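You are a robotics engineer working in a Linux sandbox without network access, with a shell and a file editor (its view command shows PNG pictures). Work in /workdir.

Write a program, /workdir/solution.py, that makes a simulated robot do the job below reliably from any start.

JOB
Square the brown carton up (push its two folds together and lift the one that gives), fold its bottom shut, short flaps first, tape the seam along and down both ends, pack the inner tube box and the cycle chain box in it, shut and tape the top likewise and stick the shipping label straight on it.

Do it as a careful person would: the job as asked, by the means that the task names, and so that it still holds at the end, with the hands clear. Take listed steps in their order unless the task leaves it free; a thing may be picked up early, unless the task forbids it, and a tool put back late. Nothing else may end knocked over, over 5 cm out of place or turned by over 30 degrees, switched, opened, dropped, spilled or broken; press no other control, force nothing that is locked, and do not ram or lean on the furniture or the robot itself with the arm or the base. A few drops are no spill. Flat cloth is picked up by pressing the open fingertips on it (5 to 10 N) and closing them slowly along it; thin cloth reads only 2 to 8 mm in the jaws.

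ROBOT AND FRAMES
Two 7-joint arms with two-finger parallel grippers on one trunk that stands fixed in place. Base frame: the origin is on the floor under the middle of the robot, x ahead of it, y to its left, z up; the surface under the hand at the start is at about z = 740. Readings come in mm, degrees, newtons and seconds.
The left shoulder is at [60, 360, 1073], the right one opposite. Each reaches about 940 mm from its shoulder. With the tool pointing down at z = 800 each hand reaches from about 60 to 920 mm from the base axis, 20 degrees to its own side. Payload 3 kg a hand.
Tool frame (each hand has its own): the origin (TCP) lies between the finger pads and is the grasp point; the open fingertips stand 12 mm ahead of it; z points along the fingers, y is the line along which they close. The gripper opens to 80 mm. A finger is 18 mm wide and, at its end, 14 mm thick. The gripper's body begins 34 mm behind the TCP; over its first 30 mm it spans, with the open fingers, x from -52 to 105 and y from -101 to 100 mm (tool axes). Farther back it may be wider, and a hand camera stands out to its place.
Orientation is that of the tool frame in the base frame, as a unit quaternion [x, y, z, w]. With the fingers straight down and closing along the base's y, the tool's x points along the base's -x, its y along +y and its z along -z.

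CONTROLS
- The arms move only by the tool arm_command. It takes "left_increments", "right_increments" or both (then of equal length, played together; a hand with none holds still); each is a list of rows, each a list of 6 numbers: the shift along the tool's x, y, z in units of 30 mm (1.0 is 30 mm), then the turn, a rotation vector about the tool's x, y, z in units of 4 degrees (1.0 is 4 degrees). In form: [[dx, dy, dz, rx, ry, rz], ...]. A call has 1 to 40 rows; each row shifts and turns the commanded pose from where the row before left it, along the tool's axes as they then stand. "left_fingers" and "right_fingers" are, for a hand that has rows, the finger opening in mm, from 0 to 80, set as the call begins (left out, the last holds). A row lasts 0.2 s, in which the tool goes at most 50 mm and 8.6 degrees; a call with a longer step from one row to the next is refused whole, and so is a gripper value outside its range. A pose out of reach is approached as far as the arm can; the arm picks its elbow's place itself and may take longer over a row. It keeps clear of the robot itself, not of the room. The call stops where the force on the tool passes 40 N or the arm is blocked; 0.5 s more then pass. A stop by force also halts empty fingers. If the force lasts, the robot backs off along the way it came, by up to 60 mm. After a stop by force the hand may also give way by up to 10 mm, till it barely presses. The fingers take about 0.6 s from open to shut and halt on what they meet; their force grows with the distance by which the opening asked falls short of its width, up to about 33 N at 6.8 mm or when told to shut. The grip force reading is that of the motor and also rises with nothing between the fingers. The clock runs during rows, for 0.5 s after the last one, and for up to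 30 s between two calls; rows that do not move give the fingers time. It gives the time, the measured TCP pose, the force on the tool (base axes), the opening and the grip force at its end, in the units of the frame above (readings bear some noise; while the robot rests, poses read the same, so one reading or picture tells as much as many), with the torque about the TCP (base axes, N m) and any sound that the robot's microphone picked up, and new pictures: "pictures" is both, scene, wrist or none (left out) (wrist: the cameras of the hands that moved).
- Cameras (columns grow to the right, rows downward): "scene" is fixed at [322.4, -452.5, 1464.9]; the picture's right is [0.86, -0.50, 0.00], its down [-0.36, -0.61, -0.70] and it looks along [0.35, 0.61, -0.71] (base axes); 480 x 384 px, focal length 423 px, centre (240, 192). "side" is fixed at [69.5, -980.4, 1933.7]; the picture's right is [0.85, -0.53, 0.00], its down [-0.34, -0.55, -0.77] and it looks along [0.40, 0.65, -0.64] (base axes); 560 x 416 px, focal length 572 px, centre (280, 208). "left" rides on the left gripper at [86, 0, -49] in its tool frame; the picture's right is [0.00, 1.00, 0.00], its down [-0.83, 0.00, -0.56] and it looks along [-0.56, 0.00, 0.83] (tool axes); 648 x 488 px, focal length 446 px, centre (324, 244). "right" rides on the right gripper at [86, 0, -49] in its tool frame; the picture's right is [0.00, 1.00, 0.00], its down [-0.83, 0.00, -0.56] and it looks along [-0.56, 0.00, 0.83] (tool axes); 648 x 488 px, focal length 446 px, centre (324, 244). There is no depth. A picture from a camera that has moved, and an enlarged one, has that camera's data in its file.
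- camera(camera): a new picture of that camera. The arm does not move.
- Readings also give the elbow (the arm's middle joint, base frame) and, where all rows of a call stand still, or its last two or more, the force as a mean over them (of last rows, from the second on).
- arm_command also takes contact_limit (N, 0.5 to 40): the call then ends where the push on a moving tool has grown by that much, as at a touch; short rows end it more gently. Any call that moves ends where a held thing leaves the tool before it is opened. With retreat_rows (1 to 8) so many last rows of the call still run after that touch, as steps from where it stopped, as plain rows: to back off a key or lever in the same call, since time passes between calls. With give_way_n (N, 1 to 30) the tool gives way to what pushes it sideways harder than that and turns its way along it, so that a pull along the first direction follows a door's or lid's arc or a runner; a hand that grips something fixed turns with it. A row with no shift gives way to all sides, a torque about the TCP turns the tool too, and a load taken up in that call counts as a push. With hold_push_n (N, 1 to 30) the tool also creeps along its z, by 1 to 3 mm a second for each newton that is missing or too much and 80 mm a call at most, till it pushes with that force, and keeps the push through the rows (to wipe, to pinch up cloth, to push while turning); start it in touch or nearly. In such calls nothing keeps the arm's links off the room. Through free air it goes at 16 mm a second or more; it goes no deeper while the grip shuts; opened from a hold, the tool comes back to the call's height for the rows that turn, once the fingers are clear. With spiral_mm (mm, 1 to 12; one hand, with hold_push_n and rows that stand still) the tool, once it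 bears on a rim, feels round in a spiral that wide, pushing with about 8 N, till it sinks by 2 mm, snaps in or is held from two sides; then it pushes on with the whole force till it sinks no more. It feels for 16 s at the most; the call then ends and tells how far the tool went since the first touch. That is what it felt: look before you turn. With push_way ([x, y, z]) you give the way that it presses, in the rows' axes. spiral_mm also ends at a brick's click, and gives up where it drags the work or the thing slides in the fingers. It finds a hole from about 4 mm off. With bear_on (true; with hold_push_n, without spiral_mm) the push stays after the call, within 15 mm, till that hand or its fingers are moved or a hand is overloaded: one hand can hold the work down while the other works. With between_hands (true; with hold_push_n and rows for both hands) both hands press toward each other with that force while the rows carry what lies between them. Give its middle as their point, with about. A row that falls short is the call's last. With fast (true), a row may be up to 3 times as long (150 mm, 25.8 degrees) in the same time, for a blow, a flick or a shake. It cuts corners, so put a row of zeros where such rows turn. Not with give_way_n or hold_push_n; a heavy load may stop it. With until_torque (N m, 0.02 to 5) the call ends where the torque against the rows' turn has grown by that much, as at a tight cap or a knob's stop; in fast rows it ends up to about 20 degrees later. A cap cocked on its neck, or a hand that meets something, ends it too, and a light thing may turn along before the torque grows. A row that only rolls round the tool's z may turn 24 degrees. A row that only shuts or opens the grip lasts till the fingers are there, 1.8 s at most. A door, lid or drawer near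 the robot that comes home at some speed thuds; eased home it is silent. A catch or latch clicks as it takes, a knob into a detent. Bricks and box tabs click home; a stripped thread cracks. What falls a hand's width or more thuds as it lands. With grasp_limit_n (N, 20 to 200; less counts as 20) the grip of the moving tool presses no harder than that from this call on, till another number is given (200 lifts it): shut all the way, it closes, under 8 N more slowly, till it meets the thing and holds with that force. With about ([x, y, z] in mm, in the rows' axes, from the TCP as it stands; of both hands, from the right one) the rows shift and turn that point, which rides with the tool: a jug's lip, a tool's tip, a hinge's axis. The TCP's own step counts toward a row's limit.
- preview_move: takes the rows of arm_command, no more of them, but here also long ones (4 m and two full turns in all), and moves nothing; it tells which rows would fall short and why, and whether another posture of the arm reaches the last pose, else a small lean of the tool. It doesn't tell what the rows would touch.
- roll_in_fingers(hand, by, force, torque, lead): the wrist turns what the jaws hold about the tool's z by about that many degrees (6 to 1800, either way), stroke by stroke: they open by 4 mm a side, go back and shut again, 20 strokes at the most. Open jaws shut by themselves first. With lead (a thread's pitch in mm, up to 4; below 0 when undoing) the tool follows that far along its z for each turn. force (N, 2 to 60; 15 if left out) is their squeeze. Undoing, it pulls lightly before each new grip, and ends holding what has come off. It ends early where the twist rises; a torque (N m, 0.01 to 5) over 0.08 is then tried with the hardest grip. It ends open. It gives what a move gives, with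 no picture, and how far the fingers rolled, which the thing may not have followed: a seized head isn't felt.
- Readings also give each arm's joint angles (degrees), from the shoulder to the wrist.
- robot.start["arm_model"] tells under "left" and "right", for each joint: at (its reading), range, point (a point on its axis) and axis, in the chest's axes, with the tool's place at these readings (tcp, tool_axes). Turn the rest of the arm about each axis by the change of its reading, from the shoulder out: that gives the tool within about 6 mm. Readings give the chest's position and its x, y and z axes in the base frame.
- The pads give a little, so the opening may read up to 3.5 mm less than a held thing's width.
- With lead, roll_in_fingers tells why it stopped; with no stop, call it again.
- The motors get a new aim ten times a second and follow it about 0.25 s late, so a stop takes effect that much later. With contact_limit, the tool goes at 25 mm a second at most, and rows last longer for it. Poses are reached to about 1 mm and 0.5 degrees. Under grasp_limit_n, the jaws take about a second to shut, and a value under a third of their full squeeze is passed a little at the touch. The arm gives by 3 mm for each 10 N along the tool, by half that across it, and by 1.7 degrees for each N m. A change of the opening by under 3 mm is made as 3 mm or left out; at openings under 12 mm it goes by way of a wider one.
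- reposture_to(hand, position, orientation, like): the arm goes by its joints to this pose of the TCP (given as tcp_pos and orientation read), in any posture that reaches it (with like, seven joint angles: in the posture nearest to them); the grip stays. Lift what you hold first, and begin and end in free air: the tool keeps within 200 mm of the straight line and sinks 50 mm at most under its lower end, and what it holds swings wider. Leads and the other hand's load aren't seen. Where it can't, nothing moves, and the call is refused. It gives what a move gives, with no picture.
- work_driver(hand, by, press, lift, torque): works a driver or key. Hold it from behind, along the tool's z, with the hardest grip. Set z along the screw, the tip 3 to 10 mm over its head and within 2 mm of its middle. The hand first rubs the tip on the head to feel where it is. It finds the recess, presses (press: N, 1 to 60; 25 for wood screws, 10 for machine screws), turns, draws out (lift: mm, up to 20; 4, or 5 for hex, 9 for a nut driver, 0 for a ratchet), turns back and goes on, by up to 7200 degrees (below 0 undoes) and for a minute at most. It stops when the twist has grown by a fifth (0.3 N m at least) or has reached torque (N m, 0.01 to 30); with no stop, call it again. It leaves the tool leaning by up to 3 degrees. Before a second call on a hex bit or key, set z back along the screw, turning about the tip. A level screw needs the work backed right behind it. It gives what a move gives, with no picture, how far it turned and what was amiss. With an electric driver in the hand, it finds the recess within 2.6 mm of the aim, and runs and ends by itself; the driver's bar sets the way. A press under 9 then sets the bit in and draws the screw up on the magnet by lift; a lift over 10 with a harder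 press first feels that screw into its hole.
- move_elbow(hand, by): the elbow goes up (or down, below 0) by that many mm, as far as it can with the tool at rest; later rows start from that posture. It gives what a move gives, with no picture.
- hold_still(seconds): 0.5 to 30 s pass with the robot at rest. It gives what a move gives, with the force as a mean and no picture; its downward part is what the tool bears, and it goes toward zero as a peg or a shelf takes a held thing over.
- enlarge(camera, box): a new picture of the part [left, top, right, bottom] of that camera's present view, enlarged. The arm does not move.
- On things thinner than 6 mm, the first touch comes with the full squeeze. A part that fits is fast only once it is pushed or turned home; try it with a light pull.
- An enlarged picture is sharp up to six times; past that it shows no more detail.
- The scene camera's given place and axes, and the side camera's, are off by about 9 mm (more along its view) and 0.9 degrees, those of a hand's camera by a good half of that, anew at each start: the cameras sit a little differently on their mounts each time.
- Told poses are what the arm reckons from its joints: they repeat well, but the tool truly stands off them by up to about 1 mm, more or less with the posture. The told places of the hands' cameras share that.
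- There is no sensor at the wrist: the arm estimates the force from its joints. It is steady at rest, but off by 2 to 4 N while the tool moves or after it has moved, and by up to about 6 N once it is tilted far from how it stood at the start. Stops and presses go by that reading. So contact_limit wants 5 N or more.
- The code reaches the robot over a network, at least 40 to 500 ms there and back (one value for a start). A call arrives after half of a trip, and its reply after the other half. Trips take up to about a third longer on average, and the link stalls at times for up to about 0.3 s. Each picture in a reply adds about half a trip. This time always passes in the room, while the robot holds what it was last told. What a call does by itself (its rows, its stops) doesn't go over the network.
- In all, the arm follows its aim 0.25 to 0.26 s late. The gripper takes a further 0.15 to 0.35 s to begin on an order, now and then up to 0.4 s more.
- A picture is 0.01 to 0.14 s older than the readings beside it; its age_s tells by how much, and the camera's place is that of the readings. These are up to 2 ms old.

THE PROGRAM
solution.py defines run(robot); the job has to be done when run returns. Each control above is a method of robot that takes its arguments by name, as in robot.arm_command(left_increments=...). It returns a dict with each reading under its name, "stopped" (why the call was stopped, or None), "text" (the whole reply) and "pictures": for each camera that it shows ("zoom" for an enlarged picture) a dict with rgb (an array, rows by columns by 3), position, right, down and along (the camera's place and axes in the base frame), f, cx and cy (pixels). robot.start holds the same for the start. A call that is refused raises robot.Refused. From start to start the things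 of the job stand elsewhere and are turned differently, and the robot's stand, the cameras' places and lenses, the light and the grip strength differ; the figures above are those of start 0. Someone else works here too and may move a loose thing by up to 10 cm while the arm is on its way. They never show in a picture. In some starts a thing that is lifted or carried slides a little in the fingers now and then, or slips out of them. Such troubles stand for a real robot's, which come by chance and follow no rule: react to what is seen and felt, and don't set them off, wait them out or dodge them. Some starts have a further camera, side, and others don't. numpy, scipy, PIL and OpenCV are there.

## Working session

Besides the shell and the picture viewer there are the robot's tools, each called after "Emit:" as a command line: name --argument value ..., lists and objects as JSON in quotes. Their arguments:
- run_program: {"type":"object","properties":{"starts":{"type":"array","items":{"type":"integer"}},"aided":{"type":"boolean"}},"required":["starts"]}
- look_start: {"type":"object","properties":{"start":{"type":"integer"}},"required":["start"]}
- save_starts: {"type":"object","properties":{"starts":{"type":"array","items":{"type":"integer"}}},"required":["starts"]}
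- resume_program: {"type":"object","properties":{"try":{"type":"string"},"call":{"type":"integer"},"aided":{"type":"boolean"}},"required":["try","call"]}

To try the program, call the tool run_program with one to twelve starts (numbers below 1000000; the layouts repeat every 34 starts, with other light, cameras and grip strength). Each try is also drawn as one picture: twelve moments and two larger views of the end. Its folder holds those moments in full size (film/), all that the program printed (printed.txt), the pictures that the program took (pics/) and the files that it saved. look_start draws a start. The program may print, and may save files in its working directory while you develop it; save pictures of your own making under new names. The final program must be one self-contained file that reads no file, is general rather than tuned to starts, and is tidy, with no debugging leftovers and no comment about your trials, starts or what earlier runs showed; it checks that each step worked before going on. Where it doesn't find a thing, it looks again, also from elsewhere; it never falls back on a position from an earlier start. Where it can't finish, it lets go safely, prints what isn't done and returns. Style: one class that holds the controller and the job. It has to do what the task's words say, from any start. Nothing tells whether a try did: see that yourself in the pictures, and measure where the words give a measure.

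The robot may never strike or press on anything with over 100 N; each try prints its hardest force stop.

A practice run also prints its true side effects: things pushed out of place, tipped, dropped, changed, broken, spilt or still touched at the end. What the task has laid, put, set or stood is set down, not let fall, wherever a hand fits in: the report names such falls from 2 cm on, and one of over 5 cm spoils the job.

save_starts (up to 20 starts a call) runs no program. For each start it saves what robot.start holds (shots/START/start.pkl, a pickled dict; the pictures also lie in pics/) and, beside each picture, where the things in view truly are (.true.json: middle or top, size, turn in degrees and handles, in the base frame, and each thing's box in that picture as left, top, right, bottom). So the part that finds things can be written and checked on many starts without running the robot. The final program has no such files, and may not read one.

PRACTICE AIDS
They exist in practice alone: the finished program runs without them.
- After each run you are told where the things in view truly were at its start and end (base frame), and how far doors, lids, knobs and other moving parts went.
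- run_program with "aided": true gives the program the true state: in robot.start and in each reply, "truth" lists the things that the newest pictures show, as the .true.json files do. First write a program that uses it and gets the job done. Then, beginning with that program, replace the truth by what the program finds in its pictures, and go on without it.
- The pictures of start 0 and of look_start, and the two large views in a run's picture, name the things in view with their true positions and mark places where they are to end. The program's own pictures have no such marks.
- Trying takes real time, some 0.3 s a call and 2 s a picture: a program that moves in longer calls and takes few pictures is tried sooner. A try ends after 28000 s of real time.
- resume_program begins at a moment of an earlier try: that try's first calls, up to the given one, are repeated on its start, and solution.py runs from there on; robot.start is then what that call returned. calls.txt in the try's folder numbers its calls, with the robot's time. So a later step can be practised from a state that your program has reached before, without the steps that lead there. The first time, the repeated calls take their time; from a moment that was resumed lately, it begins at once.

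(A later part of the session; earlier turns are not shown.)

```bash
cd /workdir && cat src/1_head.py && cat src/2_arm.py
```

```text
"""Make up a carton, pack two boxes in it, tape it shut and label it, with two arms.

Lengths are in mm, angles in degrees, forces in N. A pose is a 4 x 4 matrix. A script is a list
of steps, and a step holds way points for one hand or both and how to run through them. The
same script is first rated on a model of the arms and the room and then played on the robot.
"""
import collections
import functools
import itertools

import cv2
import numpy as np
from numpy.lib.stride_tricks import sliding_window_view
from scipy.sparse.csgraph import dijkstra
from scipy.spatial.transform import Rotation

X, Y, Z = np.eye(3)
HANDS = ("left", "right")
OTHER = {"left": "right", "right": "left"}
TABLE = 740.0

FLAT = 370.3                     # the flat carton from fold to fold
UPTURNED, UPRIGHT = 163.0, 89.0  # the short flaps' creases over the table, either way up
SQUEEZE = 12.0                   # the force with which both hands carry the carton
NO_BALLS = np.zeros((0, 4))
HOLDS = [(25, 10), (25, 0), (70, 25)]
FOLDS = [(hand, side * X) for hand in HANDS for side in (1, -1)]

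# Balls (x, y, z, radius) that fill a hand, in its tool frame: wrist, body, motor, camera.
HAND_BALLS = np.array(
    [[0, 0, -245, 50], [0, 0, -190, 50], [0, 0, -140, 46]]
    + [[0, y, z, 21] for y in (-81, -42, 0, 42, 81) for z in (-55, -88)]
    + [[-33, 0, -64, 21], [52, 0, -90, 20], [92, 0, -64, 20]], float)
ARM_RADII = np.array([90, 90, 75, 65, 62, 64, 64, 60, 58, 42, 42, 54, 54, 55], float)
WRIST = slice(7, 14)             # the balls of the forearm and the wrist


def vec(*numbers):
    return np.array(numbers, float)


def norm(v):
    return np.linalg.norm(v, axis=-1)


def unit(v):
    return v / np.maximum(norm(v), 1e-9)[..., None]


def sind(a):
    return np.sin(np.radians(a))


def cosd(a):
    return np.cos(np.radians(a))


def wrap(a, period=360.0):
    return (a + period / 2) % period - period / 2


def shift(v):
    pose = np.eye(4)
    pose[:3, 3] = v
    return pose


def spin(axis, degrees, about=np.zeros(3)):
    pose = np.eye(4)
    pose[:3, :3] = Rotation.from_rotvec(unit(axis) * np.radians(degrees)).as_matrix()
    pose[:3, 3] = about - pose[:3, :3] @ about
    return pose


def frame(at, z, x):
    z = unit(z)
    x = unit(x - z * (z @ x))
    pose = shift(at)
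    pose[:3, :3] = np.column_stack([x, np.cross(z, x), z])
    return pose


def frame_of(numbers):
    """The pose for a shift and a rotation vector."""
    pose = shift(numbers[:3])
    pose[:3, :3] = Rotation.from_rotvec(numbers[3:], degrees=True).as_matrix()
    return pose


def place(x, y, yaw, z=TABLE):
    return shift(vec(x, y, z)) @ spin(Z, yaw)


def heading(pose):
    return np.degrees(np.arctan2(pose[1, 0], pose[0, 0]))


def lean(at, way, degrees):
    """A hand leaning from straight down toward `way`, with its camera on the upper side."""
    way = unit(way)
    return frame(at, way * sind(degrees) - Z * cosd(degrees), way * cosd(degrees) + Z * sind(degrees))


def by_tip(pose):
    """The hand moved so that the lower edge of its fingertips is where its grasp point was."""
    return pose @ shift(vec(7, 0, -11))


def pressing_at(at, way, degrees):
    """A hand leaning toward `way`, or away from it, whose fingertips touch a level top at that point."""
    return lean(at, way, degrees) @ shift(-(12.6 + abs(degrees) / 8) * Z)


def finger_balls(width):
    return np.array([[0, side * (width / 2 + out), z, radius]
                     for side in (1, -1) for out, z, radius in ((7, 3, 10), (12, -20, 14))])


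def corners(low, high):
    return np.array(list(itertools.product(*zip(low, high))), float)


def outline_points(half):
    """Points along a rectangle about the origin in the plane z = 0."""
    ring = corners(-vec(*half), half)[[0, 1, 3, 2, 0]]
    points = np.concatenate([np.linspace(a, b, 14, endpoint=False) for a, b in zip(ring, ring[1:])])
    return np.column_stack([points, np.zeros(len(points))])


def distance(one, two):
    """How far two poses are apart, a degree counting as 3 mm."""
    turn = np.arccos(np.clip((np.sum(one[:3, :3] * two[:3, :3]) - 1) / 2, -1, 1))
    return norm(one[:3, 3] - two[:3, 3]) + 3 * np.degrees(turn)


def between(start, end, part):
    """The pose that part of the way from one pose to another."""
    pose = shift(start[:3, 3] + part * (end[:3, 3] - start[:3, 3]))
    turn = Rotation.from_matrix(end[:3, :3] @ start[:3, :3].T).as_rotvec()
    pose[:3, :3] = Rotation.from_rotvec(part * turn).as_matrix() @ start[:3, :3]
    return pose


def inverse(pose):
    return np.linalg.inv(pose)


def carried(pose, points):
    return points @ np.swapaxes(pose[..., :3, :3], -1, -2) + pose[..., None, :3, 3].reshape(
        pose.shape[:-2] + (1,) * (np.ndim(points) > 1) + (3,))


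def block(pose, low, high):
    """The six planes (outward normal, offset) of a box given in the frame `pose`."""
    normals = np.vstack([pose[:3, :3].T, -pose[:3, :3].T])
    return np.column_stack([normals, normals @ pose[:3, 3] + np.r_[high, -np.array(low, float)]])


def dense(way, step, turn):
    """Fill in way points (point, hand, 4, 4) so that no hand's step or turn is too large."""
    before, after = way[:-1], way[1:]
    turns = np.swapaxes(before[..., :3, :3], -1, -2) @ after[..., :3, :3]
    turns = Rotation.from_matrix(turns.reshape(-1, 3, 3)).as_rotvec().reshape(turns.shape[:-1])
    shifts = after[..., :3, 3] - before[..., :3, 3]
    counts = np.maximum(norm(shifts) / step, np.degrees(norm(turns)) / turn).max(1)
    counts = np.maximum(1, np.ceil(counts)).astype(int)
    leg = np.repeat(np.arange(len(counts)), counts)
    part = np.concatenate([np.arange(1, n + 1) / n for n in counts])[:, None, None]
    out = before[leg]
    out[..., :3, 3] += shifts[leg] * part
    out[..., :3, :3] = out[..., :3, :3] @ Rotation.from_rotvec(
        (turns[leg] * part).reshape(-1, 3)).as_matrix().reshape(out[..., :3, :3].shape)
    return np.concatenate([way[:1], out])


def side_by_side(step, now):
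    """The way points of a step for all hands in `now`; a hand with fewer waits at its last."""
    ways = [[pose] + list(step.get(hand, ())) for hand, pose in now.items()]
    length = max(2, *map(len, ways))
    return np.stack([way + way[-1:] * (length - len(way)) for way in ways], 1)


def placed(pose, script):
    return [{key: [pose @ p for p in value] if key in HANDS else value
             for key, value in step.items()} for step in script]


def timeline(script):
    """Each hand's poses all through a script, coarsely spaced and in step with each other."""
    now = {hand: next(step[hand][0] for step in script if hand in step)
           for hand in HANDS if any(hand in step for step in script)}
    way = [np.stack(list(now.values()))[None]]
    for step in script:
        way.append(side_by_side(step, now)[1:])
        now = dict(zip(now, way[-1][-1]))
    way = dense(np.concatenate(way), 60, 12)
    travelled = np.cumsum(np.r_[0, np.maximum(
        norm(np.diff(way[..., :3, 3], axis=0)) / 30,
        np.abs(np.diff(way[..., :3, :3], axis=0)).max((-1, -2)) / 0.1).max(1)])
    keep = np.r_[True, np.diff(np.floor(travelled)) > 0]
    keep[-1] = True
    return dict(zip(now, np.swapaxes(way[keep], 0, 1)))


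class CartonPacker:
    """The controller of both arms and the job."""

    def __init__(self, robot):
        self.robot = robot
        self.reading = robot.start
        self.arms = {hand: self.arm_model(robot.start, hand) for hand in HANDS}
        self.aim = {hand: self.tool(hand) for hand in HANDS}
        self.asked = dict.fromkeys(HANDS, 80.0)          # the openings last asked for
        self.strength = 20.0                             # the grip force, as far as it has shown
        self.load = dict.fromkeys(HANDS, NO_BALLS)
        self.busy = set()                                # hands that have to stay where they are
        self.mounts = dict.fromkeys(HANDS, np.eye(4))    # how each camera sits off its told place
        self.table_colour = {}
        self.room = {"table": np.array([[0, 0, 1, TABLE]])}
        self.edge = None                                 # the table's front edge, as a plane
        self.bench = None                                # the middle of the place to work at
        self.looks = dict(LOOKS)
        self.at = {}                                     # the things' poses
        self.things = {}                                 # their convex solids
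        self.doubted = np.eye(4)
        self.attitude, self.under, self.shear, self.flaps = "on its side", 0, 2.0, np.zeros(4)
        self.to_pack = list(GOODS)
        self.tape_laid = self.taped = self.labelled = False
        self.tries = 0                                   # at the present step
        self.gun_place = None                            # where the gun is to go back to
        self.label_grip = self.label_spot = None         # how the label is held, and where it was laid
        self.random = np.random.RandomState(0)

    # ------------------------------------------------------------------ readings and moves

    def tool(self, hand):
        pose = shift(self.reading[hand + "_tcp_pos"])
        pose[:3, :3] = Rotation.from_quat(self.reading[hand + "_orientation"]).as_matrix()
        return pose

    def joints(self, hand):
        return np.array(self.reading[hand + "_joint angles"], float)

    def opening(self, hand):
        return self.reading[hand + "_opening"]

    def note(self, reply):
        self.reading = reply
        self.strength = max(self.strength, *(reply[hand + "_finger_force"] - 1 for hand in HANDS))
        if reply["stopped"]:
            self.aim = {hand: self.tool(hand) for hand in HANDS}
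            for hand in HANDS:
                if "(%s hand): the held thing left" % hand in reply["stopped"]:
                    self.asked[hand] = max(self.asked[hand], 12)
                    self.busy = self.busy - {hand}
        return reply["stopped"]

    def move(self, step=30.0, turn=6.0, fingers=None, rest=0, touch=None, squeeze=None, grip=None, **ways):
        """Run through way points, `step` mm and `turn` degrees a row at the most.

        With `touch` the move may end at a push of that force. With `squeeze` both hands press
        toward each other. `grip` is the fingers' force from now on."""
        fingers = fingers or {}
        self.asked.update(fingers)
        hands = [hand for hand in HANDS if hand in ways or hand in fingers]
        way = dense(side_by_side(ways, {hand: self.aim[hand] for hand in hands}), step, turn)
        way = np.concatenate([way] + [way[-1:]] * rest)
        for first in range(0, len(way) - 1, 40):
            part = way[first:first + 41]
            order = {hand + "_fingers": float(width) for hand, width in fingers.items()}
            if touch:
                order["contact_limit"] = float(touch)
            if grip:
                order["grasp_limit_n"] = float(grip)
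            if squeeze:
                order.update(hold_push_n=float(squeeze), between_hands=True)
            for i, hand in enumerate(hands):
                rows = inverse(part[:-1, i]) @ part[1:, i]
                turns = Rotation.from_matrix(rows[:, :3, :3]).as_rotvec(degrees=True)
                order[hand + "_increments"] = np.hstack([rows[:, :3, 3] / 30, turns / 4]).tolist()
                self.aim[hand] = part[-1, i]
            stopped = self.note(self.robot.arm_command(**order))
            if stopped and touch and "as was asked" in stopped:
                return
            if stopped or "out of reach" in self.reading["text"]:
                self.aim.update({hand: self.tool(hand) for hand in hands})
                raise RuntimeError("a move fell short: %s" % (stopped or "out of reach"))

    def holds(self, hand):
        return self.asked[hand] == 0 and self.opening(hand) > 1.2

    def push(self, hand, force, way, before):
        """Nudge a hand along `way` till it pushes with `force` more than in the reading `before`, or
        till its jaws give; returns the shift. A push across the gun is told best by its leverage."""
        lever = np.cross(self.tool(hand)[:3, :3] @ carried(inverse(GUN_GRASP), ROLLER), way) / 1000
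        gauge, scale, stiffness = "_contact_force", way, 2.2
        if self.load[hand] is GUN_BALLS and abs(way[2]) < 0.5:
            gauge, scale, stiffness = "_ft_torque", lever / (lever @ lever), 1.0
        start, gone = self.aim[hand], 0.0
        for _ in range(6):
            missing = force - np.subtract(before[hand + gauge], self.reading[hand + gauge]) @ scale
            pried = self.holds(hand) and self.opening(hand) > before[hand + "_opening"] + 0.25
            if abs(missing) < 1.3 + force / 10 or (missing > 0 and (pried or gone >= 14)):
                break
            gone += np.clip(missing / stiffness, -4, 4)
            self.move(step=4, **{hand: [shift(gone * way) @ start]})
        return shift(gone * way)

    def play(self, script):
        """Run a script. A step with "push" ends at that force, and the hand's later steps are
        shifted to suit. A step with "holds" has to leave something in that hand."""
        offsets = dict.fromkeys(HANDS, np.eye(4))
        try:
            for step in script:
                step = {key: [offsets[key] @ pose for pose in value] if key in HANDS else value
                        for key, value in step.items()}
                force, holder = step.pop("push", None), step.pop("holds", None)
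                hand = "left" if "left" in step else "right"
                way, before = [self.aim[hand], *step.get(hand, ())], self.reading
                self.move(**step)
                if force:
                    offsets[hand] = self.push(hand, force, unit((way[-1] - way[-2])[:3, 3]), before) @ offsets[hand]
                if holder and not self.holds(holder):
                    raise RuntimeError("the %s hand is empty" % holder)
        except RuntimeError:
            self.back_off([hand for hand in HANDS if any(hand in step for step in script)])
            raise

    def back_off(self, hands):
        """After a mishap, set down what the hands hold (but for gun and label) and draw them clear."""
        moves = []
        for hand in hands:
            if not self.holds(hand):
                self.load[hand] = NO_BALLS
            elif self.load[hand] is NO_BALLS and hand not in self.busy:
                moves += [(hand, -200 * Z, {}), (hand, 0 * Z, {hand: min(self.opening(hand) + 14, 80)})]
        for hand in hands:
            back = 0 if self.load[hand] is GUN_BALLS or hand in self.busy else 45
            moves.append((hand, 15 * Z - back * self.tool(hand)[:3, 2], {hand: max(self.asked[hand], 12)} if back else {}))
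        for hand, way, fingers in moves + [(hand, 90 * Z, {}) for hand in hands]:
            try:
                self.move(step=8, touch=None if way[2] >= 0 else 8, fingers=fingers, rest=3 * bool(fingers),
                          **{hand: [shift(way) @ self.tool(hand)]})
            except RuntimeError as trouble:
< truncated lines 345-371 >
...0]
        for j in range(1, 7):
            points[:, j] = points[:, j - 1] + turn @ (arm["points"][j] - arm["points"][j - 1])
            axes[:, j] = turn @ arm["axes"][j]
            turn = turn @ turns[:, j]
        tool = np.tile(np.eye(4), (len(q), 1, 1))
        tool[:, :3, :3] = turn @ arm["tool"][:3, :3]
        tool[:, :3, 3] = points[:, 6] + turn @ (arm["tool"][:3, 3] - arm["points"][6])
        return tool, points, axes

    def solve(self, hand, target, q, rounds):
        """Least joint moves toward `target`, as the controller makes them, and what is left."""
        arm = self.arms[hand]
        for i in range(rounds + 1):
            tool, points, axes = self.forward(hand, q)
            off = target[..., :3, :3] @ np.swapaxes(tool[:, :3, :3], 1, 2)
            turn = (off - np.swapaxes(off, 1, 2))[:, [2, 0, 1], [1, 2, 0]] / 2
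            turn = unit(turn) * np.arctan2(norm(turn), (np.einsum("nii->n", off) - 1) / 2)[:, None]
            miss = np.hstack([(target[..., :3, 3] - tool[:, :3, 3]) / 300, turn])
            if i == rounds:
                return q, norm(miss) * 300
            jacobian = np.concatenate([np.cross(axes, tool[:, None, :3, 3] - points) / 300, axes], 2)
            change = (jacobian @ np.linalg.solve(
                np.swapaxes(jacobian, 1, 2) @ jacobian + 1e-3 * np.eye(6), miss[..., None]))[..., 0]
            change /= np.maximum(1, 2 * np.abs(change).max(1))[:, None]
            q = np.clip(q + np.degrees(change), arm["low"], arm["high"])

    def hand_balls(self, hand):
        return np.vstack([HAND_BALLS, self.load[hand]])

    def balls(self, hand, q):
        """Centres and radii of balls that fill the arm (first) and the hand with its load."""
        tool, points, axes = self.forward(hand, q)
        shoulder, upper, elbow, wrist = (points[:, j] for j in (1, 2, 3, 5))
        fore = wrist - axes[:, 4] * np.sum((wrist - elbow) * axes[:, 4], 1)[:, None]
        fork = 0.35 * fore + 0.65 * wrist
        arm = [shoulder + 70 * axes[:, 1], shoulder - 70 * axes[:, 1], shoulder - 150 * Z,
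               0.55 * shoulder + 0.45 * upper, 0.2 * shoulder + 0.8 * upper,
               elbow + 50 * axes[:, 3], elbow - 50 * axes[:, 3], 0.72 * fore + 0.28 * wrist,
               0.5 * (fore + wrist), fork + 60 * axes[:, 5], fork - 60 * axes[:, 5],
               wrist + 72 * axes[:, 5], wrist - 72 * axes[:, 5], wrist]
        held = self.hand_balls(hand)
        return np.concatenate([np.stack(arm, 1), carried(tool, held[:, :3])], 1), np.r_[ARM_RADII, held[:, 3]]

    @staticmethod
    def gap(centres, radii, solids):
        """How far balls keep from convex solids, over the last axis of balls."""
        gaps = np.full(centres.shape[:-2], 200.0)
        for planes in solids:
            outside = (centres @ planes[:, :3].T - planes[:, 3]).max(-1)
            gaps = np.minimum(gaps, (outside - radii).min(-1))
        return gaps

    @staticmethod
    def apart(one, two):
        """The gaps between all balls of one set and all of another."""
        squares = (np.sum(one[0] ** 2, -1)[..., None] + np.sum(two[0] ** 2, -1)[..., None, :]
                   - 2 * one[0] @ np.swapaxes(two[0], -1, -2))
        return np.sqrt(np.maximum(squares, 0)) - one[1][:, None] - two[1]

    def own_gap(self, centres, radii):
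        """The gap of an arm to the room, and of its hand to its own links."""
        links = len(ARM_RADII)
        own = self.apart((centres[..., :9, :], radii[:9]), (centres[..., links + 3:, :], radii[links + 3:]))
        return np.minimum(self.gap(centres[..., 3:links, :], radii[3:links], self.room.values()),
                          own.min((-1, -2)) + 15)

    def solids(self, ignore=()):
        return ([planes for name, planes in self.room.items() if name not in ignore]
                + [planes for name, solids in self.things.items() if name not in ignore for planes in solids])

    # ------------------------------------------------------------------ planning

    def follow(self, hand, ways, q, solids, avoid):
        """The joint path along each way from a posture at its start, and the path's least margin."""
        arm, path, score = self.arms[hand], [], np.full(len(q), 20.0)
        for k in range(ways.shape[1]):
            before = q
            q, miss = self.solve(hand, ways[:, k], q, 3)
            centres, radii = self.balls(hand, q)
            gap = np.minimum.reduce([self.own_gap(centres, radii), self.apart((centres, radii), avoid).min((1, 2)),
                                     self.gap(centres[:, WRIST], radii[WRIST], solids)])
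            score = np.minimum.reduce([
                score, np.minimum(q - arm["low"], arm["high"] - q).min(1), q[:, 3] - 35, gap / 2,
                (45 - np.abs(q - before).max(1)) / 1.5, 30 - 10 * miss])
            path.append(q)
        return np.stack(path, 1), score

    def postures(self, hand, ways, width, ignore, avoid):
        """For each way, the best few joint paths along it, as (score, path), the best first."""
        held, solids, length = self.hand_balls(hand), self.solids(ignore), max(map(len, ways))
        ways = np.array([np.concatenate([w] + [w[-1:]] * (length - len(w))) for w in ways])
        tips, worked_on = finger_balls(width), ("table", "carton") if self.taped else ("table",)
        room = np.minimum(
            self.gap(carried(ways, held[:, :3]), held[:, 3], solids),
            self.gap(carried(ways, tips[:, :3]), tips[:, 3], self.solids((*ignore, *worked_on))) + 5).min(1) / 2
        free, usable = hand not in self.busy, np.flatnonzero(room > -6)
        seeds = [self.joints(hand), *self.arms[hand]["seeds"][:free * max(15, 500 // max(len(usable), 1))]]
        starts, found = list(itertools.product(usable, seeds)), [[] for _ in ways]
        for _ in range(1 + free):
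            if not starts:
                break
            index, q = map(np.array, zip(*starts))
            q, miss = self.solve(hand, ways[index, 0], q, 24)
            index = index[miss < 1]
            paths, scores = self.follow(hand, ways[index], q[miss < 1], solids, avoid)
            scores = np.minimum(scores, room[index])
            awkward = (norm(paths[:, 0] - self.joints(hand)) / 100
                       + np.maximum(0, np.abs(paths[:, 0, [0, 2]]) - 85).sum(1) / 15)
            for i, score, path in zip(index, scores - awkward * np.clip(scores / 12, 0.1, 1), paths):
                found[i].append((score, path))
            found = list(map(self.best_few, found))
            starts = [(i, path[0] + 18 * self.random.randn(7)) for i, paths in enumerate(found)
                      for score, path in paths[:2] * 4 if -30 < score and paths[0][0] < min(room[i] - 2, 12)]
        return found

    @staticmethod
    def best_few(paths):
        kept = []
        for score, path in sorted(paths, key=lambda entry: -entry[0]):
            if len(kept) < 5 and all(np.abs(path[0] - other[0]).max() > 12 for _, other in kept):
                kept.append((score, path))
        return kept

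    def rate(self, scripts, ignore=(), avoid=None):
        """For each script a score (above 0: it can be played) and the hands' joint paths."""
        lines = [timeline(script) for script in scripts]
        found = [{} for _ in lines]
        for hand in HANDS:
            users = [i for i, line in enumerate(lines) if hand in line]
            if not users:
                continue
            keep_off = avoid or (self.arms[OTHER[hand]]["points"][:1], vec(170))
            if OTHER[hand] in self.busy and OTHER[hand] not in lines[users[0]]:
                keep_off = self.standing(OTHER[hand])
            widths = [step["fingers"][hand] for step in scripts[users[0]] if hand in step.get("fingers", ())]
            ways = [lines[i][hand] for i in users]
            for i, paths in zip(users, self.postures(
                    hand, ways, max(widths, default=self.opening(hand)), ignore, keep_off)):
                found[i][hand] = [(score, path[:len(lines[i][hand])]) for score, path in paths]
        return [self.best_pair(paths) for paths in found]

    def best_pair(self, paths):
        best, links = (-99.0, None), len(ARM_RADII) + 3
        for choice in itertools.product(*paths.values()):
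            score = min(s for s, _ in choice) + 0.02 * sum(s for s, _ in choice)
            chosen = {hand: path for hand, (_, path) in zip(paths, choice)}
            if len(chosen) == 2 and score > max(best[0], -10):
                gaps = self.apart(*(self.balls(hand, path) for hand, path in chosen.items()))
                gaps[:, links:, links:] += 25
                score = min(score, gaps.min() / 2 + 0.05 * score)
            if score > best[0]:
                best = score, chosen
        return best

    def standing(self, hand):
        centres, radii = self.balls(hand, self.joints(hand)[None])
        return centres[0], radii

    def prepare(self, what, scripts, costs=0.0, ignore=()):
        """Choose among scripts, bring the hands to the start of the best and return its number."""
        for attempt in range(2):
            rated = self.rate(scripts, ignore)
            scores = np.array([score for score, _ in rated])
            order = [i for i in np.argsort(costs - scores + 1000 * (scores < 0)) if scores[i] > -2]
            for i in order[:4]:
                if self.bring(rated[i][1]):
                    return i
            if not order or attempt:
                raise RuntimeError("the arms find no way to " + what)
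            for hand in sorted(set(HANDS) - self.busy):
                self.park(hand)

    def bring(self, paths):
        """Bring hands to the first postures of their paths, and an idle arm out of their way."""
        for hand, path in paths.items():
            idle = OTHER[hand]
            if idle not in paths and idle not in self.busy:
                centres, radii = self.balls(hand, path)
                swept = centres.reshape(-1, 3), np.tile(radii, len(path))
                if self.apart(swept, self.standing(idle)).min() < 40:
                    self.park(idle, swept)
        waiting = {hand: path[0] for hand, path in paths.items()}
        for attempt in range(3):
            for hand in list(waiting) * 2:
                if hand in waiting and self.travel(hand, waiting[hand]):
                    del waiting[hand]
            if not waiting:
                return True
            blocker = OTHER[list(waiting)[attempt % len(waiting)]]
            if blocker not in self.busy and attempt < 2:
                self.park(blocker)
                if blocker in paths:
                    waiting[blocker] = paths[blocker][0]
        return False

    def park(self, hand, avoid=None):
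        """Put a hand high up on its own side."""
        side = 1 if hand == "left" else -1
        spots = list(itertools.product((280, 420), (150, 300, 450, 600), (1120, 1270)))
        rated = self.rate([[{hand: [lean(vec(x, side * y, z), -X, 0)]}] for x, y, z in spots], avoid=avoid)
        order = np.argsort([-score - (min(y, 450) + z - x) / 100 for (score, _), (x, y, z) in zip(rated, spots)])
        return any(rated[i][0] > 0 and self.travel(hand, rated[i][1][hand][0]) for i in order[:5])

    def route(self, hand, goal):
        """Postures to go through by straight joint moves, clear of everything; None if none."""
        arm, start = self.arms[hand], self.joints(hand)
        solids, other = self.solids(), self.standing(OTHER[hand])
        held = np.vstack([self.hand_balls(hand), finger_balls(self.opening(hand))])

        def gaps(q):
            centres, radii = self.balls(hand, q)
            ends = carried(self.forward(hand, q)[0], held[:, :3])
            return np.column_stack([
                self.own_gap(centres, radii), self.gap(centres[:, WRIST], radii[WRIST], solids),
                self.gap(ends, held[:, 3], solids), self.apart((centres, radii), other).min((1, 2))])

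        at_start, at_goal = gaps(np.array([start, goal]))

        def clear(q):
            need = np.minimum(at_start + 0.3 * np.abs(q - start).max(1)[:, None],
                              at_goal + 0.3 * np.abs(q - goal).max(1)[:, None])
            return (gaps(q) > np.minimum(need - 4, 25)).all(1)

        def free(a, b):
            return clear(np.linspace(a, b, int(np.abs(b - a).max() / 2.5) + 2)).all()

        if at_goal[3] < -3:
            return None
        if free(start, goal):
            return [start, goal]
        ends = np.array([start, goal])
        raised = [self.solve(hand, shift(up * Z) @ self.forward(hand, ends)[0], ends, 8)[0] for up in (70, 150, 260)]
        line = np.linspace(*raised[-1], 300)
        stops = np.vstack([*raised, line[::30], line + self.random.randn(300, 7) * self.random.uniform(5, 40, (300, 1))])
        stops = np.clip(stops, arm["low"] + 6, arm["high"] - 6)
        stops = np.vstack([ends, stops[clear(stops)]])
        lengths, checked = norm(stops[:, None] - stops) + 15, set()
        for _ in range(500):
            before, chain = dijkstra(lengths, indices=1, return_predecessors=True)[1], [0]
            while before[chain[-1]] >= 0:
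                chain.append(before[chain[-1]])
            if chain[-1] != 1:
                break
            for i, j in zip(chain, chain[1:]):
                if (i, j) not in checked and not free(stops[i], stops[j]):
                    lengths[i, j] = lengths[j, i] = 0
                    break
                checked.add((i, j))
            else:
                return list(stops[chain])
        return None

    def travel(self, hand, goal):
        """Go to a posture through free air; False if there is no way."""
        if np.abs(goal - self.joints(hand)).max() < 0.3:
            return True
        stops = self.route(hand, goal)
        if stops is None:
            return False
        legs = list(zip(stops, stops[1:]))
        # Long legs are run fast, which would turn the gun in a weak grip.
        longest = 50 if self.load[hand] is GUN_BALLS and self.strength < 31 else np.inf
        while legs:
            a, b = legs.pop(0)
            tools = self.forward(hand, np.linspace(a, b, 9))[0]
            line = tools[:, :3, 3]
            if (norm(line - np.linspace(line[0], line[-1], 9)).max() > 90 or np.abs(b - a).max() > 100
                    or line[:, 2].min() < min(line[0, 2], line[-1, 2]) - 25 or norm(line[-1] - line[0]) > longest):
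                legs[:0] = [(a, (a + b) / 2), ((a + b) / 2, b)]
                continue
            try:
                stopped = self.note(self.robot.reposture_to(
                    hand=hand, position=line[-1].tolist(), like=b.tolist(),
                    orientation=Rotation.from_matrix(tools[-1, :3, :3]).as_quat().tolist()))
            except self.robot.Refused:
                return False
            self.aim[hand] = self.tool(hand)
            if stopped:
                raise RuntimeError("a move through the air was stopped: " + stopped)
        return True
```

```bash
cd /workdir && sed -n 136,172p src/2_arm.py; cat src/1b_looks.py
```

```text
        for hand, way, fingers in moves + [(hand, 90 * Z, {}) for hand in hands]:
            try:
                self.move(step=8, touch=None if way[2] >= 0 else 8, fingers=fingers, rest=3 * bool(fingers),
                          **{hand: [shift(way) @ self.tool(hand)]})
            except RuntimeError as trouble:
                print("While backing off, %s" % trouble)

    def wait(self, seconds):
        self.note(self.robot.hold_still(seconds=seconds))

    # ------------------------------------------------------------------ the arms' model

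    @staticmethod
    def arm_model(start, hand):
        told, chest = start["arm_model"][hand], np.array(start["chest position"])
        axes = unit(np.array(told["axis"], float))
        low, high = np.array(told["range"], float).T
        tool = shift(told["tcp"] + chest)
        tool[:3, :3] = Rotation.from_matrix(np.array(told["tool_axes"]).T).as_matrix()
        seeds = low + (high - low) * (0.1 + 0.8 * np.random.RandomState(1).rand(64, 7))
        seeds = seeds * vec(0.6, 0.5, 0.6, 0, 1, 0.5, 1) + vec(0, 10, 0, 120, 0, 25, 0)
        return dict(at=np.array(told["at"]), low=low, high=high, points=told["point"] + chest,
                    axes=axes, cross=np.array([np.cross(np.eye(3), a) for a in axes]),
                    tool=tool, seeds=seeds)

    def forward(self, hand, q):
        """Tool poses, joint points and joint axes for rows of joint angles."""
        arm = self.arms[hand]
        angle = np.radians(q - arm["at"])[..., None, None]
        turns = np.eye(3) + np.sin(angle) * arm["cross"] + (1 - np.cos(angle)) * (arm["cross"] @ arm["cross"])
        points, axes = np.empty((2, len(q), 7, 3))
        points[:, 0], axes[:, 0], turn = arm["points"][0], arm["axes"][0], turns[:, 0]
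        for j in range(1, 7):
            points[:, j] = points[:, j - 1] + turn @ (arm["points"][j] - arm["points"][j - 1])
            axes[:, j] = turn @ arm["axes"][j]
            turn = turn @ turns[:, j]
        tool = np.tile(np.eye(4), (len(q), 1, 1))

# What things look like, each in its own frame on the table: the convex parts of its outline
# (part, corner, 3), the colours inside it, points with the colour that they show (marks), and
# the boxes that the arms keep out of.

KINDS = ("table", "white", "card", "orange", "red", "blue", "dark", "hidden")
HIDDEN = KINDS.index("hidden")
# The first colours' log(red / green) and log(blue / green), less those of the table.
TINTS = np.array([[0, 0], [0.2, 0.17], [0.55, -0.3], [0.85, -0.7], [1.1, 0.05], [-0.3, 0.65]], np.float32)
CARD = ("card", "orange")
# How the carton may rest. Its own y runs along the seam and its z toward the flaps to fold next.
ATTITUDES = {"standing": np.eye(4), "on its head": spin(Y, 180),
             "on its side": frame(np.zeros(3), -Y, Z), "on its end": frame(np.zeros(3), Y, X)}
LYING = ("on its side", "on its end")
# The tape gun's x runs from its handle to its nose, and its z is up as it lies.
ROLLER, HUB = vec(141, -50, 29), vec(36, 9.5, 51)
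GUN_GRASP = lean(vec(-34, -17.5, 29), -X, 0)
GUN_BALLS = np.column_stack([
    carried(inverse(GUN_GRASP), np.array([[-140, -17, 29], [-90, -17, 29], [35, 10, 29], [135, -40, 29]])),
    [20, 20, 58, 32]])


def worth(colours, other):
    """What each kind of pixel counts for where one of `colours` is expected."""
    return np.array([1 if kind in colours else {"table": -1, "hidden": 0}.get(kind, other) for kind in KINDS],
                    np.float32)


def carton_parts(attitude, under, shear, *flaps):
    """The carton's four walls, the flaps to fold next (the long ones first) and the other flaps."""
    across = vec(sind(shear), -cosd(shear), 0)
    walls, upper, lower = [], [], []
    for angle, middle, run, half, crease in zip(flaps, (75 * across, -75 * across, 110 * Y, -110 * Y),
                                                (Y, -Y, -across, across), (110, 110, 75, 75), (45.5, 45.5, 42, 42)):
        wall, hinge = frame(middle, Z, np.cross(run, Z)), vec(1.75, 0, crease)
        flap = corners((0, 3 - half, crease), (3.5, half - 3, crease + 75))
        walls.append(carried(wall, corners((0, -half, -crease), (3.5, half, crease))))
        upper.append(carried(wall @ spin(Y, -angle, hinge), flap))
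        lower.append(carried(wall @ spin(X, 180) @ spin(Y, -under, hinge), flap))
    rest = ATTITUDES[attitude] @ spin(Z, 90 - shear if attitude == "on its end" else 0)
    parts = carried(rest, np.array(walls + upper + lower))
    return parts - Z * parts[:4 if attitude in LYING else 12, :, 2].min()


def hanging_label(sag):
    """The label in strips as it hangs from the fingers: y runs along it from the pinch, z out of its face."""
    along = np.linspace(0, 1, 6)[:, None]
    middle = 112 * along * Y - sag * along ** 2 * Z
    return np.array([[at + side * X for at in ends for side in (-38, 38)] for ends in zip(middle, middle[1:])])


def scatter(parts, spacing):
    """Points spread over convex parts, a little inside their edges."""
    parts = parts + 0.08 * (parts.mean(1, keepdims=True) - parts)
    points = ((parts[:, :, None] + parts[:, None]) / 2).reshape(-1, 3)
    return points[np.unique(np.round(points / spacing), axis=0, return_index=True)[1]]


def patch(low, high, spacing):
    return np.array(list(itertools.product(*(np.linspace(a, b, int(round((b - a) / spacing)) + 1)
                                             for a, b in zip(low, high)))))


def arc(at, radius, first=0, last=315):
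    angles = np.linspace(first, last, 8)
    return at + radius * np.column_stack([cosd(angles), sind(angles), np.zeros(8)])


def box_looks(colour, length, width, height):
    low, high = vec(-length / 2, -width / 2, 0), vec(length / 2, width / 2, height)
    one, band, two = (patch((6 - length / 2, part * width, height), (length / 2 - 6, part * width, height), 11)
                      for part in (-0.36, 0, 0.36))
    return dict(outline=corners(low, high)[None], colours=(colour, "white", "dark", "card"), boxes=[(low, high)],
                size=(length, width, height), marks=[(np.vstack([one, two]), (colour,)), (band, ("white", "dark"))])


# The boxes' looks as they lie flat and as they lie on a long side.
GOODS = {name: (box_looks(colour, length, width, height), box_looks(colour, length, height, width))
         for name, colour, length, width, height in (("inner tube box", "blue", 115, 52, 48),
                                                     ("cycle chain box", "orange", 100, 54, 32))}
LOOKS = {
    **{name: ways[0] for name, ways in GOODS.items()},
    "label": dict(
        outline=corners((-38, -57, 75), (38, 57, 75))[None], colours=("white",), boxes=[((-60, -33, 0), (60, 85, 76))],
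        marks=[(patch((-33, -52, 75), (33, 52, 75), 16), ("white",)),
               (np.vstack([patch((-50, -25, 72), (-50, 75, 72), 14), patch((50, -25, 72), (50, 75, 72), 14),
                           patch((-40, 72, 72), (40, 72, 72), 14)]), ("dark",))]),
    "tape gun": dict(
        outline=np.array([corners((-153.5, -28, 15), (-24.5, -7.5, 39)), arc(HUB, 38, 0, 180), arc(HUB, 38, 180, 360)]),
        colours=("red",),
        boxes=[((-153, -28, 0), (-18, -6, 44)), ((60, -63, 0), (153, -15, 58)),
               ((-18, -21, 0), (89, 40, 58)), ((5, -44, 0), (66, 63, 58)), ((-7, -33, 0), (78, 52, 58))],
        marks=[(np.vstack([patch((-148, -17, 38), (-28, -17, 38), 10), arc(HUB, 30)]), ("red",)),
               (arc(HUB + 3 * Z, 46), CARD)]),
    "leaflet": dict(
        outline=carried(spin(Y, 35), corners((0, -210, 0), (1, 210, 320)))[None], colours=("white", "card"), boxes=[],
        marks=[(carried(spin(Y, 35), patch((0, -200, 10), (0, 200, 250), 50)), ("white",)),
               (patch((-12, -200, 0), (-12, 200, 0), 20), ("table",))])}
```

```bash
cd /workdir && cat src/3_eyes.py
```

```text
    # ------------------------------------------------------------------ pictures

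    def snap(self, hand):
        """A new picture of a hand's camera, each pixel sorted by its kind of colour."""
        self.wait(0.5)
        picture = self.robot.camera(camera=hand)["pictures"][hand]
        rgb = cv2.GaussianBlur(picture["rgb"].astype(np.float32), (0, 0), 0.8) + 4
        tint = np.log(rgb[..., ::2] / rgb[..., 1:2])
        green = (tint < -0.09).all(-1) & (rgb[..., 1] > 40)
        if green.mean() > 0.15 or hand not in self.table_colour:
            self.table_colour[hand] = np.median(rgb[green], 0) if green.any() else vec(100, 122, 100)
        table = self.table_colour[hand].astype(np.float32)
        kinds = norm(tint[..., None, :] - np.log(table[::2] / table[1]) - TINTS).argmin(-1).astype(np.uint8)
        by_orange = cv2.dilate(np.uint8(kinds == KINDS.index("orange")), np.ones((7, 7))) > 0
        kinds[by_orange & (kinds == KINDS.index("card"))] = KINDS.index("orange")
        light = rgb[..., 1] / table[1]
        kinds[(light < 0.15) | ((kinds == KINDS.index("white")) & (light < 0.9))] = KINDS.index("dark")
        view = dict(hand=hand, kinds=kinds, light=light, redness=tint[..., 0] - tint[..., 1], f=picture["f"],
                    centre=vec(picture["cx"], picture["cy"]) - 0.5,
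                    camera=frame(picture["position"], picture["along"], picture["right"]))
        in_the_way = [self.standing(OTHER[hand])]
        for side in HANDS:
            fingers = finger_balls(self.opening(side) - 5)
            in_the_way.append((carried(self.tool(side), fingers[:, :3]), fingers[:, 3] + 5))
        centres, radii = map(np.concatenate, zip(*in_the_way))
        depths = carried(inverse(view["camera"]), centres)[:, 2]
        for at, depth, radius in zip(self.project(view, centres), depths, radii):
            if depth > radius and norm(at) < 3000:
                cv2.circle(kinds, tuple(map(int, at)), int(1.2 * view["f"] * radius / depth), HIDDEN, -1)
        kinds[:3] = kinds[-3:] = kinds[:, :3] = kinds[:, -3:] = HIDDEN
        return view

    def look(self, target, reach, count=2, slants=(0, -15), headings=range(0, 360, 30)):
        """Pictures of a point from well apart, taken about `reach` away."""
        views, used, waiting, busy = [], [], [], self.busy
        for hand in [hand for hand in HANDS if hand not in busy] * 3:
            if len(used) == count:
                break
            if hand in waiting:
                views += [self.snap(one) for one in waiting]
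                waiting, self.busy = [], busy
            options = [(a, slant) for a in headings for slant in slants
                       if all(abs(wrap(a - b)) > 65 - 10 * len(used) for b in used)]
            scripts = [[{hand: [place(*target[:2], a, target[2]) @ spin(Y, slant) @ lean(
                vec(86 - reach * sind(31), 0, reach * cosd(31) - 49), -X, 0)]}] for a, slant in options]
            rated = self.rate(scripts)
            scores = np.array([score for score, _ in rated])
            for i in np.argsort(self.random.rand(len(scores)) - scores)[:3]:
                if scores[i] > 1 and self.bring(rated[i][1]):
                    used.append(options[i][0])
                    waiting.append(hand)
                    self.busy = busy | set(waiting)
                    break
        self.busy = busy
        if not used and not busy:
            raise RuntimeError("the arms find no way to look there")
        return views + [self.snap(hand) for hand in waiting + [*busy]]

    def project(self, view, points, mount=None):
        local = carried(inverse(view["camera"] @ (self.mounts[view["hand"]] if mount is None else mount)), points)
        return view["f"] * local[..., :2] / np.maximum(local[..., 2:], 1) + view["centre"]

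    @staticmethod
    def pixels(image, at):
        at = np.clip(at + 0.5, 0, vec(*image.shape[1::-1]) - 1).astype(np.int32)
        return image[at[..., 1], at[..., 0]]

    def silhouette(self, view, parts):
        shape = np.zeros_like(view["kinds"])
        for part in np.clip(self.project(view, parts), -3000, 3000):
            cv2.fillConvexPoly(shape, cv2.convexHull(np.round(16 * part).astype(np.int32)), 1, shift=4)
        return shape > 0

    def match(self, views, marks, poses):
        """How well the pictures show the marks' colours (1 at best) for a thing at each pose."""
        total = np.zeros(len(poses))
        for points, colours in marks:
            cloud = carried(poses, points)
            kinds = np.array([self.pixels(view["kinds"], self.project(view, cloud)) for view in views])
            seen = (kinds != HIDDEN).sum((0, 2))
            total += worth(colours, -0.4)[kinds].sum((0, 2)) / np.maximum(seen + 0.1 * len(points), 0.7 * len(points))
        return total / len(marks)

    def search(self, views, marks, near, radius, turn):
        """The pose on the table, within so far of `near`, at which the marks match best, and how well."""
        def grid(poses, radius, step, turn, angle):
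            moves = patch((-radius, -radius, 0), (radius, radius, 0), step)
            poses = np.array([pose @ spin(Z, a) for pose in poses for a in np.arange(-turn, turn + 1, angle)])
            poses = np.repeat(poses[None], len(moves), 0)
            poses[..., :3, 3] += moves[:, None]
            return poses.reshape(-1, 4, 4)

        def best(poses, marks, count):
            scores = np.concatenate([self.match(views, marks, poses[i:i + 2000]) for i in range(0, len(poses), 2000)])
            scores -= (norm((poses - near)[:, :3, 3]) + 60 * norm((poses - near)[:, :3, 0])) / 20000
            order = np.argsort(-scores)[:count]
            return poses[order], scores[order]

        poses, points = grid([near], radius, 14, turn, 12), np.vstack([points for points, _ in marks])
        poses = poses[(poses[:, :3, 3] @ self.edge[:3] > self.edge[3]) & (self.gap(carried(
            poses, corners(points.min(0), points.max(0))[::2]), 0, (self.room["left"], self.room["back"])) > -60)]
        if not len(poses):
            return near, -1.0
        few = [(points[::len(points) // 12 + 1], colours) for points, colours in marks]
        poses, scores = best(grid(best(best(poses, few, 1500)[0], marks, 20)[0], 8, 4, 6, 3), marks, 1)
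        return poses[0], scores[0]

    def edges(self, view, parts, colours, reach):
        """Points on the outline of parts (each between two corners) for which the picture has an edge
        within `reach` pixels, where it has it, and how many points of the outline are in sight."""
        flat, pairs = np.clip(self.project(view, parts), -3000, 3000), []
        for i, part in enumerate(flat.astype(np.float32)):
            hull = cv2.convexHull(part, returnPoints=False)[:, 0]
            for a, b in zip(hull, np.roll(hull, -1)):
                count = min(int(norm(part[a] - part[b]) / 7), 60)
                pairs += [(i * len(part) + a, i * len(part) + b, (k + 0.5) / count) for k in range(count)]
        shape = self.silhouette(view, parts)
        one, two, share = np.reshape(pairs, (-1, 3)).T
        one, two, flat, parts = one.astype(int), two.astype(int), flat.reshape(-1, 2), parts.reshape(-1, 3)
        at = self.project(view, parts[one] + share[:, None] * (parts[two] - parts[one]))
        outward = unit(flat[two] - flat[one]) @ np.array([[0, -1], [1, 0]])
        kinds = self.pixels(view["kinds"], at[:, None] + np.arange(-reach - 3.5, reach + 4)[:, None] * outward[:, None])
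        in_sight = (~self.pixels(shape, at + 2 * outward) & ~self.pixels(shape, at + 5 * outward)
                    & (kinds[:, reach:reach + 8] != HIDDEN).all(1))
        drop = sliding_window_view(worth(colours, -0.7)[kinds], 8, 1) @ np.repeat([1, -1], 4) / 8
        drop -= np.abs(np.arange(-reach, reach + 1)) / (12 * reach)
        found = in_sight & (drop.max(1) > 0.6)
        seen = at + (drop.argmax(1) - reach)[:, None] * outward
        return [v[found] for v in (one, two, share[:, None], outward, seen)], in_sight.sum()

    def fit(self, views, model, colours, pose, numbers=(), play=(), calibrate=False):
        """Lay the outline that `model` gives for some numbers on the pictures' edges.

        Gives the pose, the numbers (each may stray by about its `play`) and the share of the outline
        that lies on an edge. With `calibrate` the cameras' mounts are fitted too."""
        def unpack(x):
            mounts = dict(zip(HANDS, map(frame_of, x[-12:].reshape(2, 6)))) if calibrate else self.mounts
            return pose @ place(*x[:3], 0), numbers + x[4:4 + len(play)], mounts

        def misses(x):
            at, shape, mounts = unpack(x)
            points = carried(at, model(*shape)).reshape(-1, 3)
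            return np.concatenate([
                np.sum((self.project(view, points[one] + share * (points[two] - points[one]), mounts[view["hand"]])
                        - seen) * outward, 1) + x[3] for view, ((one, two, share, outward, seen), _) in zip(views, found)])

        spread = np.r_[30, 30, 10, 0.3, play, [2, 2, 2, 0.25, 0.25, 0.25] * 2 * calibrate]
        numbers, x = np.array(numbers, float), np.zeros(len(spread))
        for reach in (16, 12, 8, 5, 4, 3):
            at, shape, self.mounts = unpack(x)
            found = [self.edges(view, carried(at, model(*shape)), colours, reach) for view in views]
            miss, step = misses(x), np.zeros(len(x))
            slopes = np.column_stack([(misses(x + d) - miss) * 100 for d in np.diag(spread) / 100])
            for scale in (reach, reach / 2, reach / 3, reach / 3):
                weighted = slopes.T / (1 + ((miss + slopes @ step) / scale) ** 2)
                step = -np.linalg.solve(weighted @ slopes + np.eye(len(x)), weighted @ miss + x / spread)
            x = x + step * spread
        at, shape, self.mounts = unpack(x)
        return at, shape, np.sum(np.abs(misses(x)) < 2.5) / max(sum(count for _, count in found), 20)

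    # ------------------------------------------------------------------ finding things

    def survey(self):
        """Look all round from above, find the room and the things, and calibrate both cameras."""
        views, arm, flat = [], self.arms["right"], ("on its side", 2)
        self.bench = self.tool("right")[:3, 3] * vec(1, 1, 0) + TABLE * Z
        self.move(right=[shift(Z * (TABLE + 440 - self.tool("right")[2, 3])) @ self.aim["right"]])
        for place_to_look in (vec(-40, 120, 480), vec(-40, -160, 480), vec(0, 0, 400), None):
            q = self.joints("right")
            recent = [self.snap("right") for q[6] in np.linspace(arm["high"][6] - 14, arm["low"][6] + 14, 6)
                      if self.travel("right", q)]
            views += recent
            if self.find_room(views):
                self.find_all(recent)
                self.at["carton"] = shift(self.bench)
                if self.find_carton(recent, [(*flat, 400, 96)]) > 0.1:
                    recent += self.look(self.at["carton"][:3, 3], 490, 4)
                    if self.fit(recent, self.carton, CARD, self.at["carton"], calibrate=True)[2] > 0.7:
                        self.find_room(views)
                        if self.find_all(recent) and self.find_carton(recent, [(*flat, 28, 12)]) > 0.7:
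                            self.bench = self.at["carton"][:3, 3]
                            return
            if place_to_look is not None:
                self.prepare("look round", [[{"right": [lean(self.bench + place_to_look, -X, 0)]}]])
        missing = [name for name in LOOKS if name not in self.at]
        raise RuntimeError("the survey does not find the " + ", ".join(missing or ["flat carton"]))

    def find_room(self, views):
        """The table's front edge, and walls along its left and far edges."""
        ground = patch((0, -900, TABLE), (1500, 900, TABLE), 4).reshape(376, -1, 3)
        kinds = np.array([self.pixels(view["kinds"], self.project(view, ground)) for view in views])
        green = (kinds == KINDS.index("table")).any(0).astype(np.uint8)
        _, blobs, sizes, _ = cv2.connectedComponentsWithStats(cv2.morphologyEx(green, cv2.MORPH_OPEN, np.ones((7, 7))))
        top = ground[np.isin(blobs, 1 + np.flatnonzero(sizes[1:, cv2.CC_STAT_AREA] > 1000))]
        if len(top) < 5000:
            return False
        yaws = np.arange(-70, 70, 0.25)
        depths = [np.ptp(np.percentile(top[::3] @ vec(cosd(a), sind(a), 0), (0.2, 99.8))) for a in yaws]
        ahead, left = spin(Z, yaws[np.argmin(depths)])[:3, :2].T
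        self.edge = np.r_[ahead, np.percentile(top @ ahead, 0.2) - 2]
        self.room["back"] = np.r_[-ahead, -np.percentile(top @ ahead, 99.8)][None]
        self.room["left"] = np.r_[-left, -np.percentile(top @ left, 99.8)][None]
        return True

    def find_all(self, views):
        near = frame(self.bench, Z, self.edge[:3])
        found = [self.find(name, views, near, 560) for name in LOOKS if name != "leaflet"]
        if self.find("leaflet", views, near @ shift(280 * X), 300, 36):
            sheet = block(self.at["leaflet"] @ spin(Y, 35), (-3, -215, 0), (300, 215, 325))
            self.room["leaflet"] = np.vstack([sheet[[1, 3, 4]], [[0, 0, 1, TABLE + 270]]])
        return all(found)

    def find(self, name, views, near, radius, turn=180):
        found = []
        for looks in GOODS.get(name, [self.looks[name]]):
            pose, score = self.search(views, looks["marks"], near, radius, turn)
            if score > 0.55:
                fitted, _, share = self.fit(views, lambda: looks["outline"], looks["colours"], pose)
                found.append((share + score / 2 - 0.1 * len(found), looks, fitted if share > 0.45 else pose))
        if found:
            _, self.looks[name], pose = max(found, key=lambda entry: entry[0])
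            self.mark(name, pose)
        return bool(found)

    def mark(self, name, pose):
        self.at[name] = pose
        self.things[name] = [block(pose, low, high) for low, high in self.looks[name]["boxes"]]

    def see(self, name):
        """Find a thing anew, at first from close by and then over more and more of the table."""
        for reach, radius in ((340, 120), (480, 220), (560, 560)):
            if self.find(name, self.look(carried(self.at[name], 40 * Z), reach), self.at[name], radius):
                return self.at[name]
        if not self.find(name, self.look(self.bench, 560, 4, (-15,)), self.at[name], 560):
            raise RuntimeError("the %s is not found" % name)
        return self.at[name]

    def carton(self):
        return carton_parts(self.attitude, self.under, self.shear, *self.flaps)

    def expect(self, pose, **state):
        """Take note of how the carton rests."""
        vars(self).update(state)
        self.at["carton"] = pose
        points = self.carton().reshape(-1, 3)
        self.things["carton"] = [block(pose, points.min(0), points.max(0))]

    def find_carton(self, views, guesses):
        """Take the guess (attitude, shear, how far moved and turned at most) that explains the pictures
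        best; gives how well it fits."""
        def cover(pose, numbers):
            parts = carried(pose, model(*numbers))
            return sum(worth(CARD, -1)[view["kinds"][self.silhouette(view, parts)]].sum() for view in views)

        results = []
        for attitude, shear, radius, turn in guesses:
            model = functools.partial(carton_parts, attitude, self.under)
            numbers, loose = np.r_[shear, self.flaps], attitude == "standing" and not self.taped
            play = np.r_[np.clip(shear / 15, 0.5, 5), np.full(4, 3.0 if loose else 0.5)]
            pose = self.search(views, [(scatter(model(*numbers), 30), CARD)], self.at["carton"], radius, turn)[0]
            pose, numbers, share = self.fit(views, model, CARD, pose, numbers, play)
            if loose:
                for i in range(1, 5):
                    tries = np.tile(numbers, (9, 1))
                    tries[1:, i] = np.arange(-15, 91, 15)
                    numbers = max(tries, key=lambda t: cover(pose, t) - 12 * abs(t[i] - numbers[i]))
                pose, numbers, share = self.fit(views, model, CARD, pose, numbers, play)
            results.append((cover(pose, numbers), share, attitude, pose, numbers))
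        _, share, attitude, pose, numbers = max(results, key=lambda result: result[0])
        if attitude in ("standing", "on its head") and abs(wrap(heading(pose) - 40)) > 90:
            pose, numbers = pose @ spin(Z, 180), numbers[[0, 2, 1, 4, 3]]
        if numbers[0] < 15 and self.slot_light(views, pose @ spin(Z, 180)) < self.slot_light(views, pose):
            pose = pose @ spin(Z, 180)
        self.expect(pose, attitude=attitude, shear=numbers[0], flaps=numbers[1:])
        return share

    def slot_light(self, views, pose):
        """How bright it is where the flat carton's upper layer would have its slots."""
        along = np.r_[np.arange(-110, -50, 6), np.arange(56, 116, 6)]
        points = carried(pose, np.array([[(x, y, 11) for x in np.arange(-44, -26, 1.5)] for y in along]))
        darkest = []
        for view in views:
            at = self.project(view, points)
            seen = (self.pixels(view["kinds"], at) != HIDDEN).all(1)
            light = self.pixels(view["light"], at)[seen]
            darkest += list(light.min(1) / light.max(1))
        return np.mean(darkest or [1])

    def see_carton(self):
        """Look at the carton, first for the way it should rest now and then for any other."""
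        expected = dict(pose=self.at["carton"], attitude=self.attitude, shear=self.shear, flaps=self.flaps)
        others = [(attitude, 90) for attitude in ATTITUDES if self.under or attitude != "on its head"]
        if not self.under:
            others += [("on its side", shear) for shear in (2, 25, 45, 68)]
        for reach, fair in ((490, 0.62), (540, 0.55), (600, 0.5)):
            views = self.look(carried(self.at["carton"], self.carton().mean((0, 1))), reach)
            self.follow_others(views)
            likely = [(self.attitude, self.shear, 112, 36)]
            for guesses, enough in ((likely, 0.75), (likely + [(*other, reach / 2, 180) for other in others], fair)):
                if self.find_carton(views, guesses) > enough:
                    return views
                self.expect(**expected)
        raise RuntimeError("the carton is not made out")

    def follow_others(self, views):
        """Look for things that the pictures show to have left their places."""
        for name in self.things.keys() - {"carton"}:
            if self.match(views, self.looks[name]["marks"], self.at[name][None])[0] < -0.2:
                self.find(name, views, self.at[name], 126)

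    def in_place(self, name, hands):
        """Whether a thing is still where it was seen, judged from where the hands hover."""
        pose, looks = self.at[name], self.looks.get(name)
        parts, colours = (looks["outline"], looks["colours"]) if looks else (self.carton(), CARD)
        found = [self.edges(self.snap(hand), carried(pose, parts), colours, 10) for hand in hands]
        on_edge, in_sight = np.sum([(len(points[0]), count) for points, count in found], 0)
        if on_edge > 0.55 * (in_sight - 10) or distance(pose, self.doubted) < 8:
            return True
        self.doubted = pose
        return False
```

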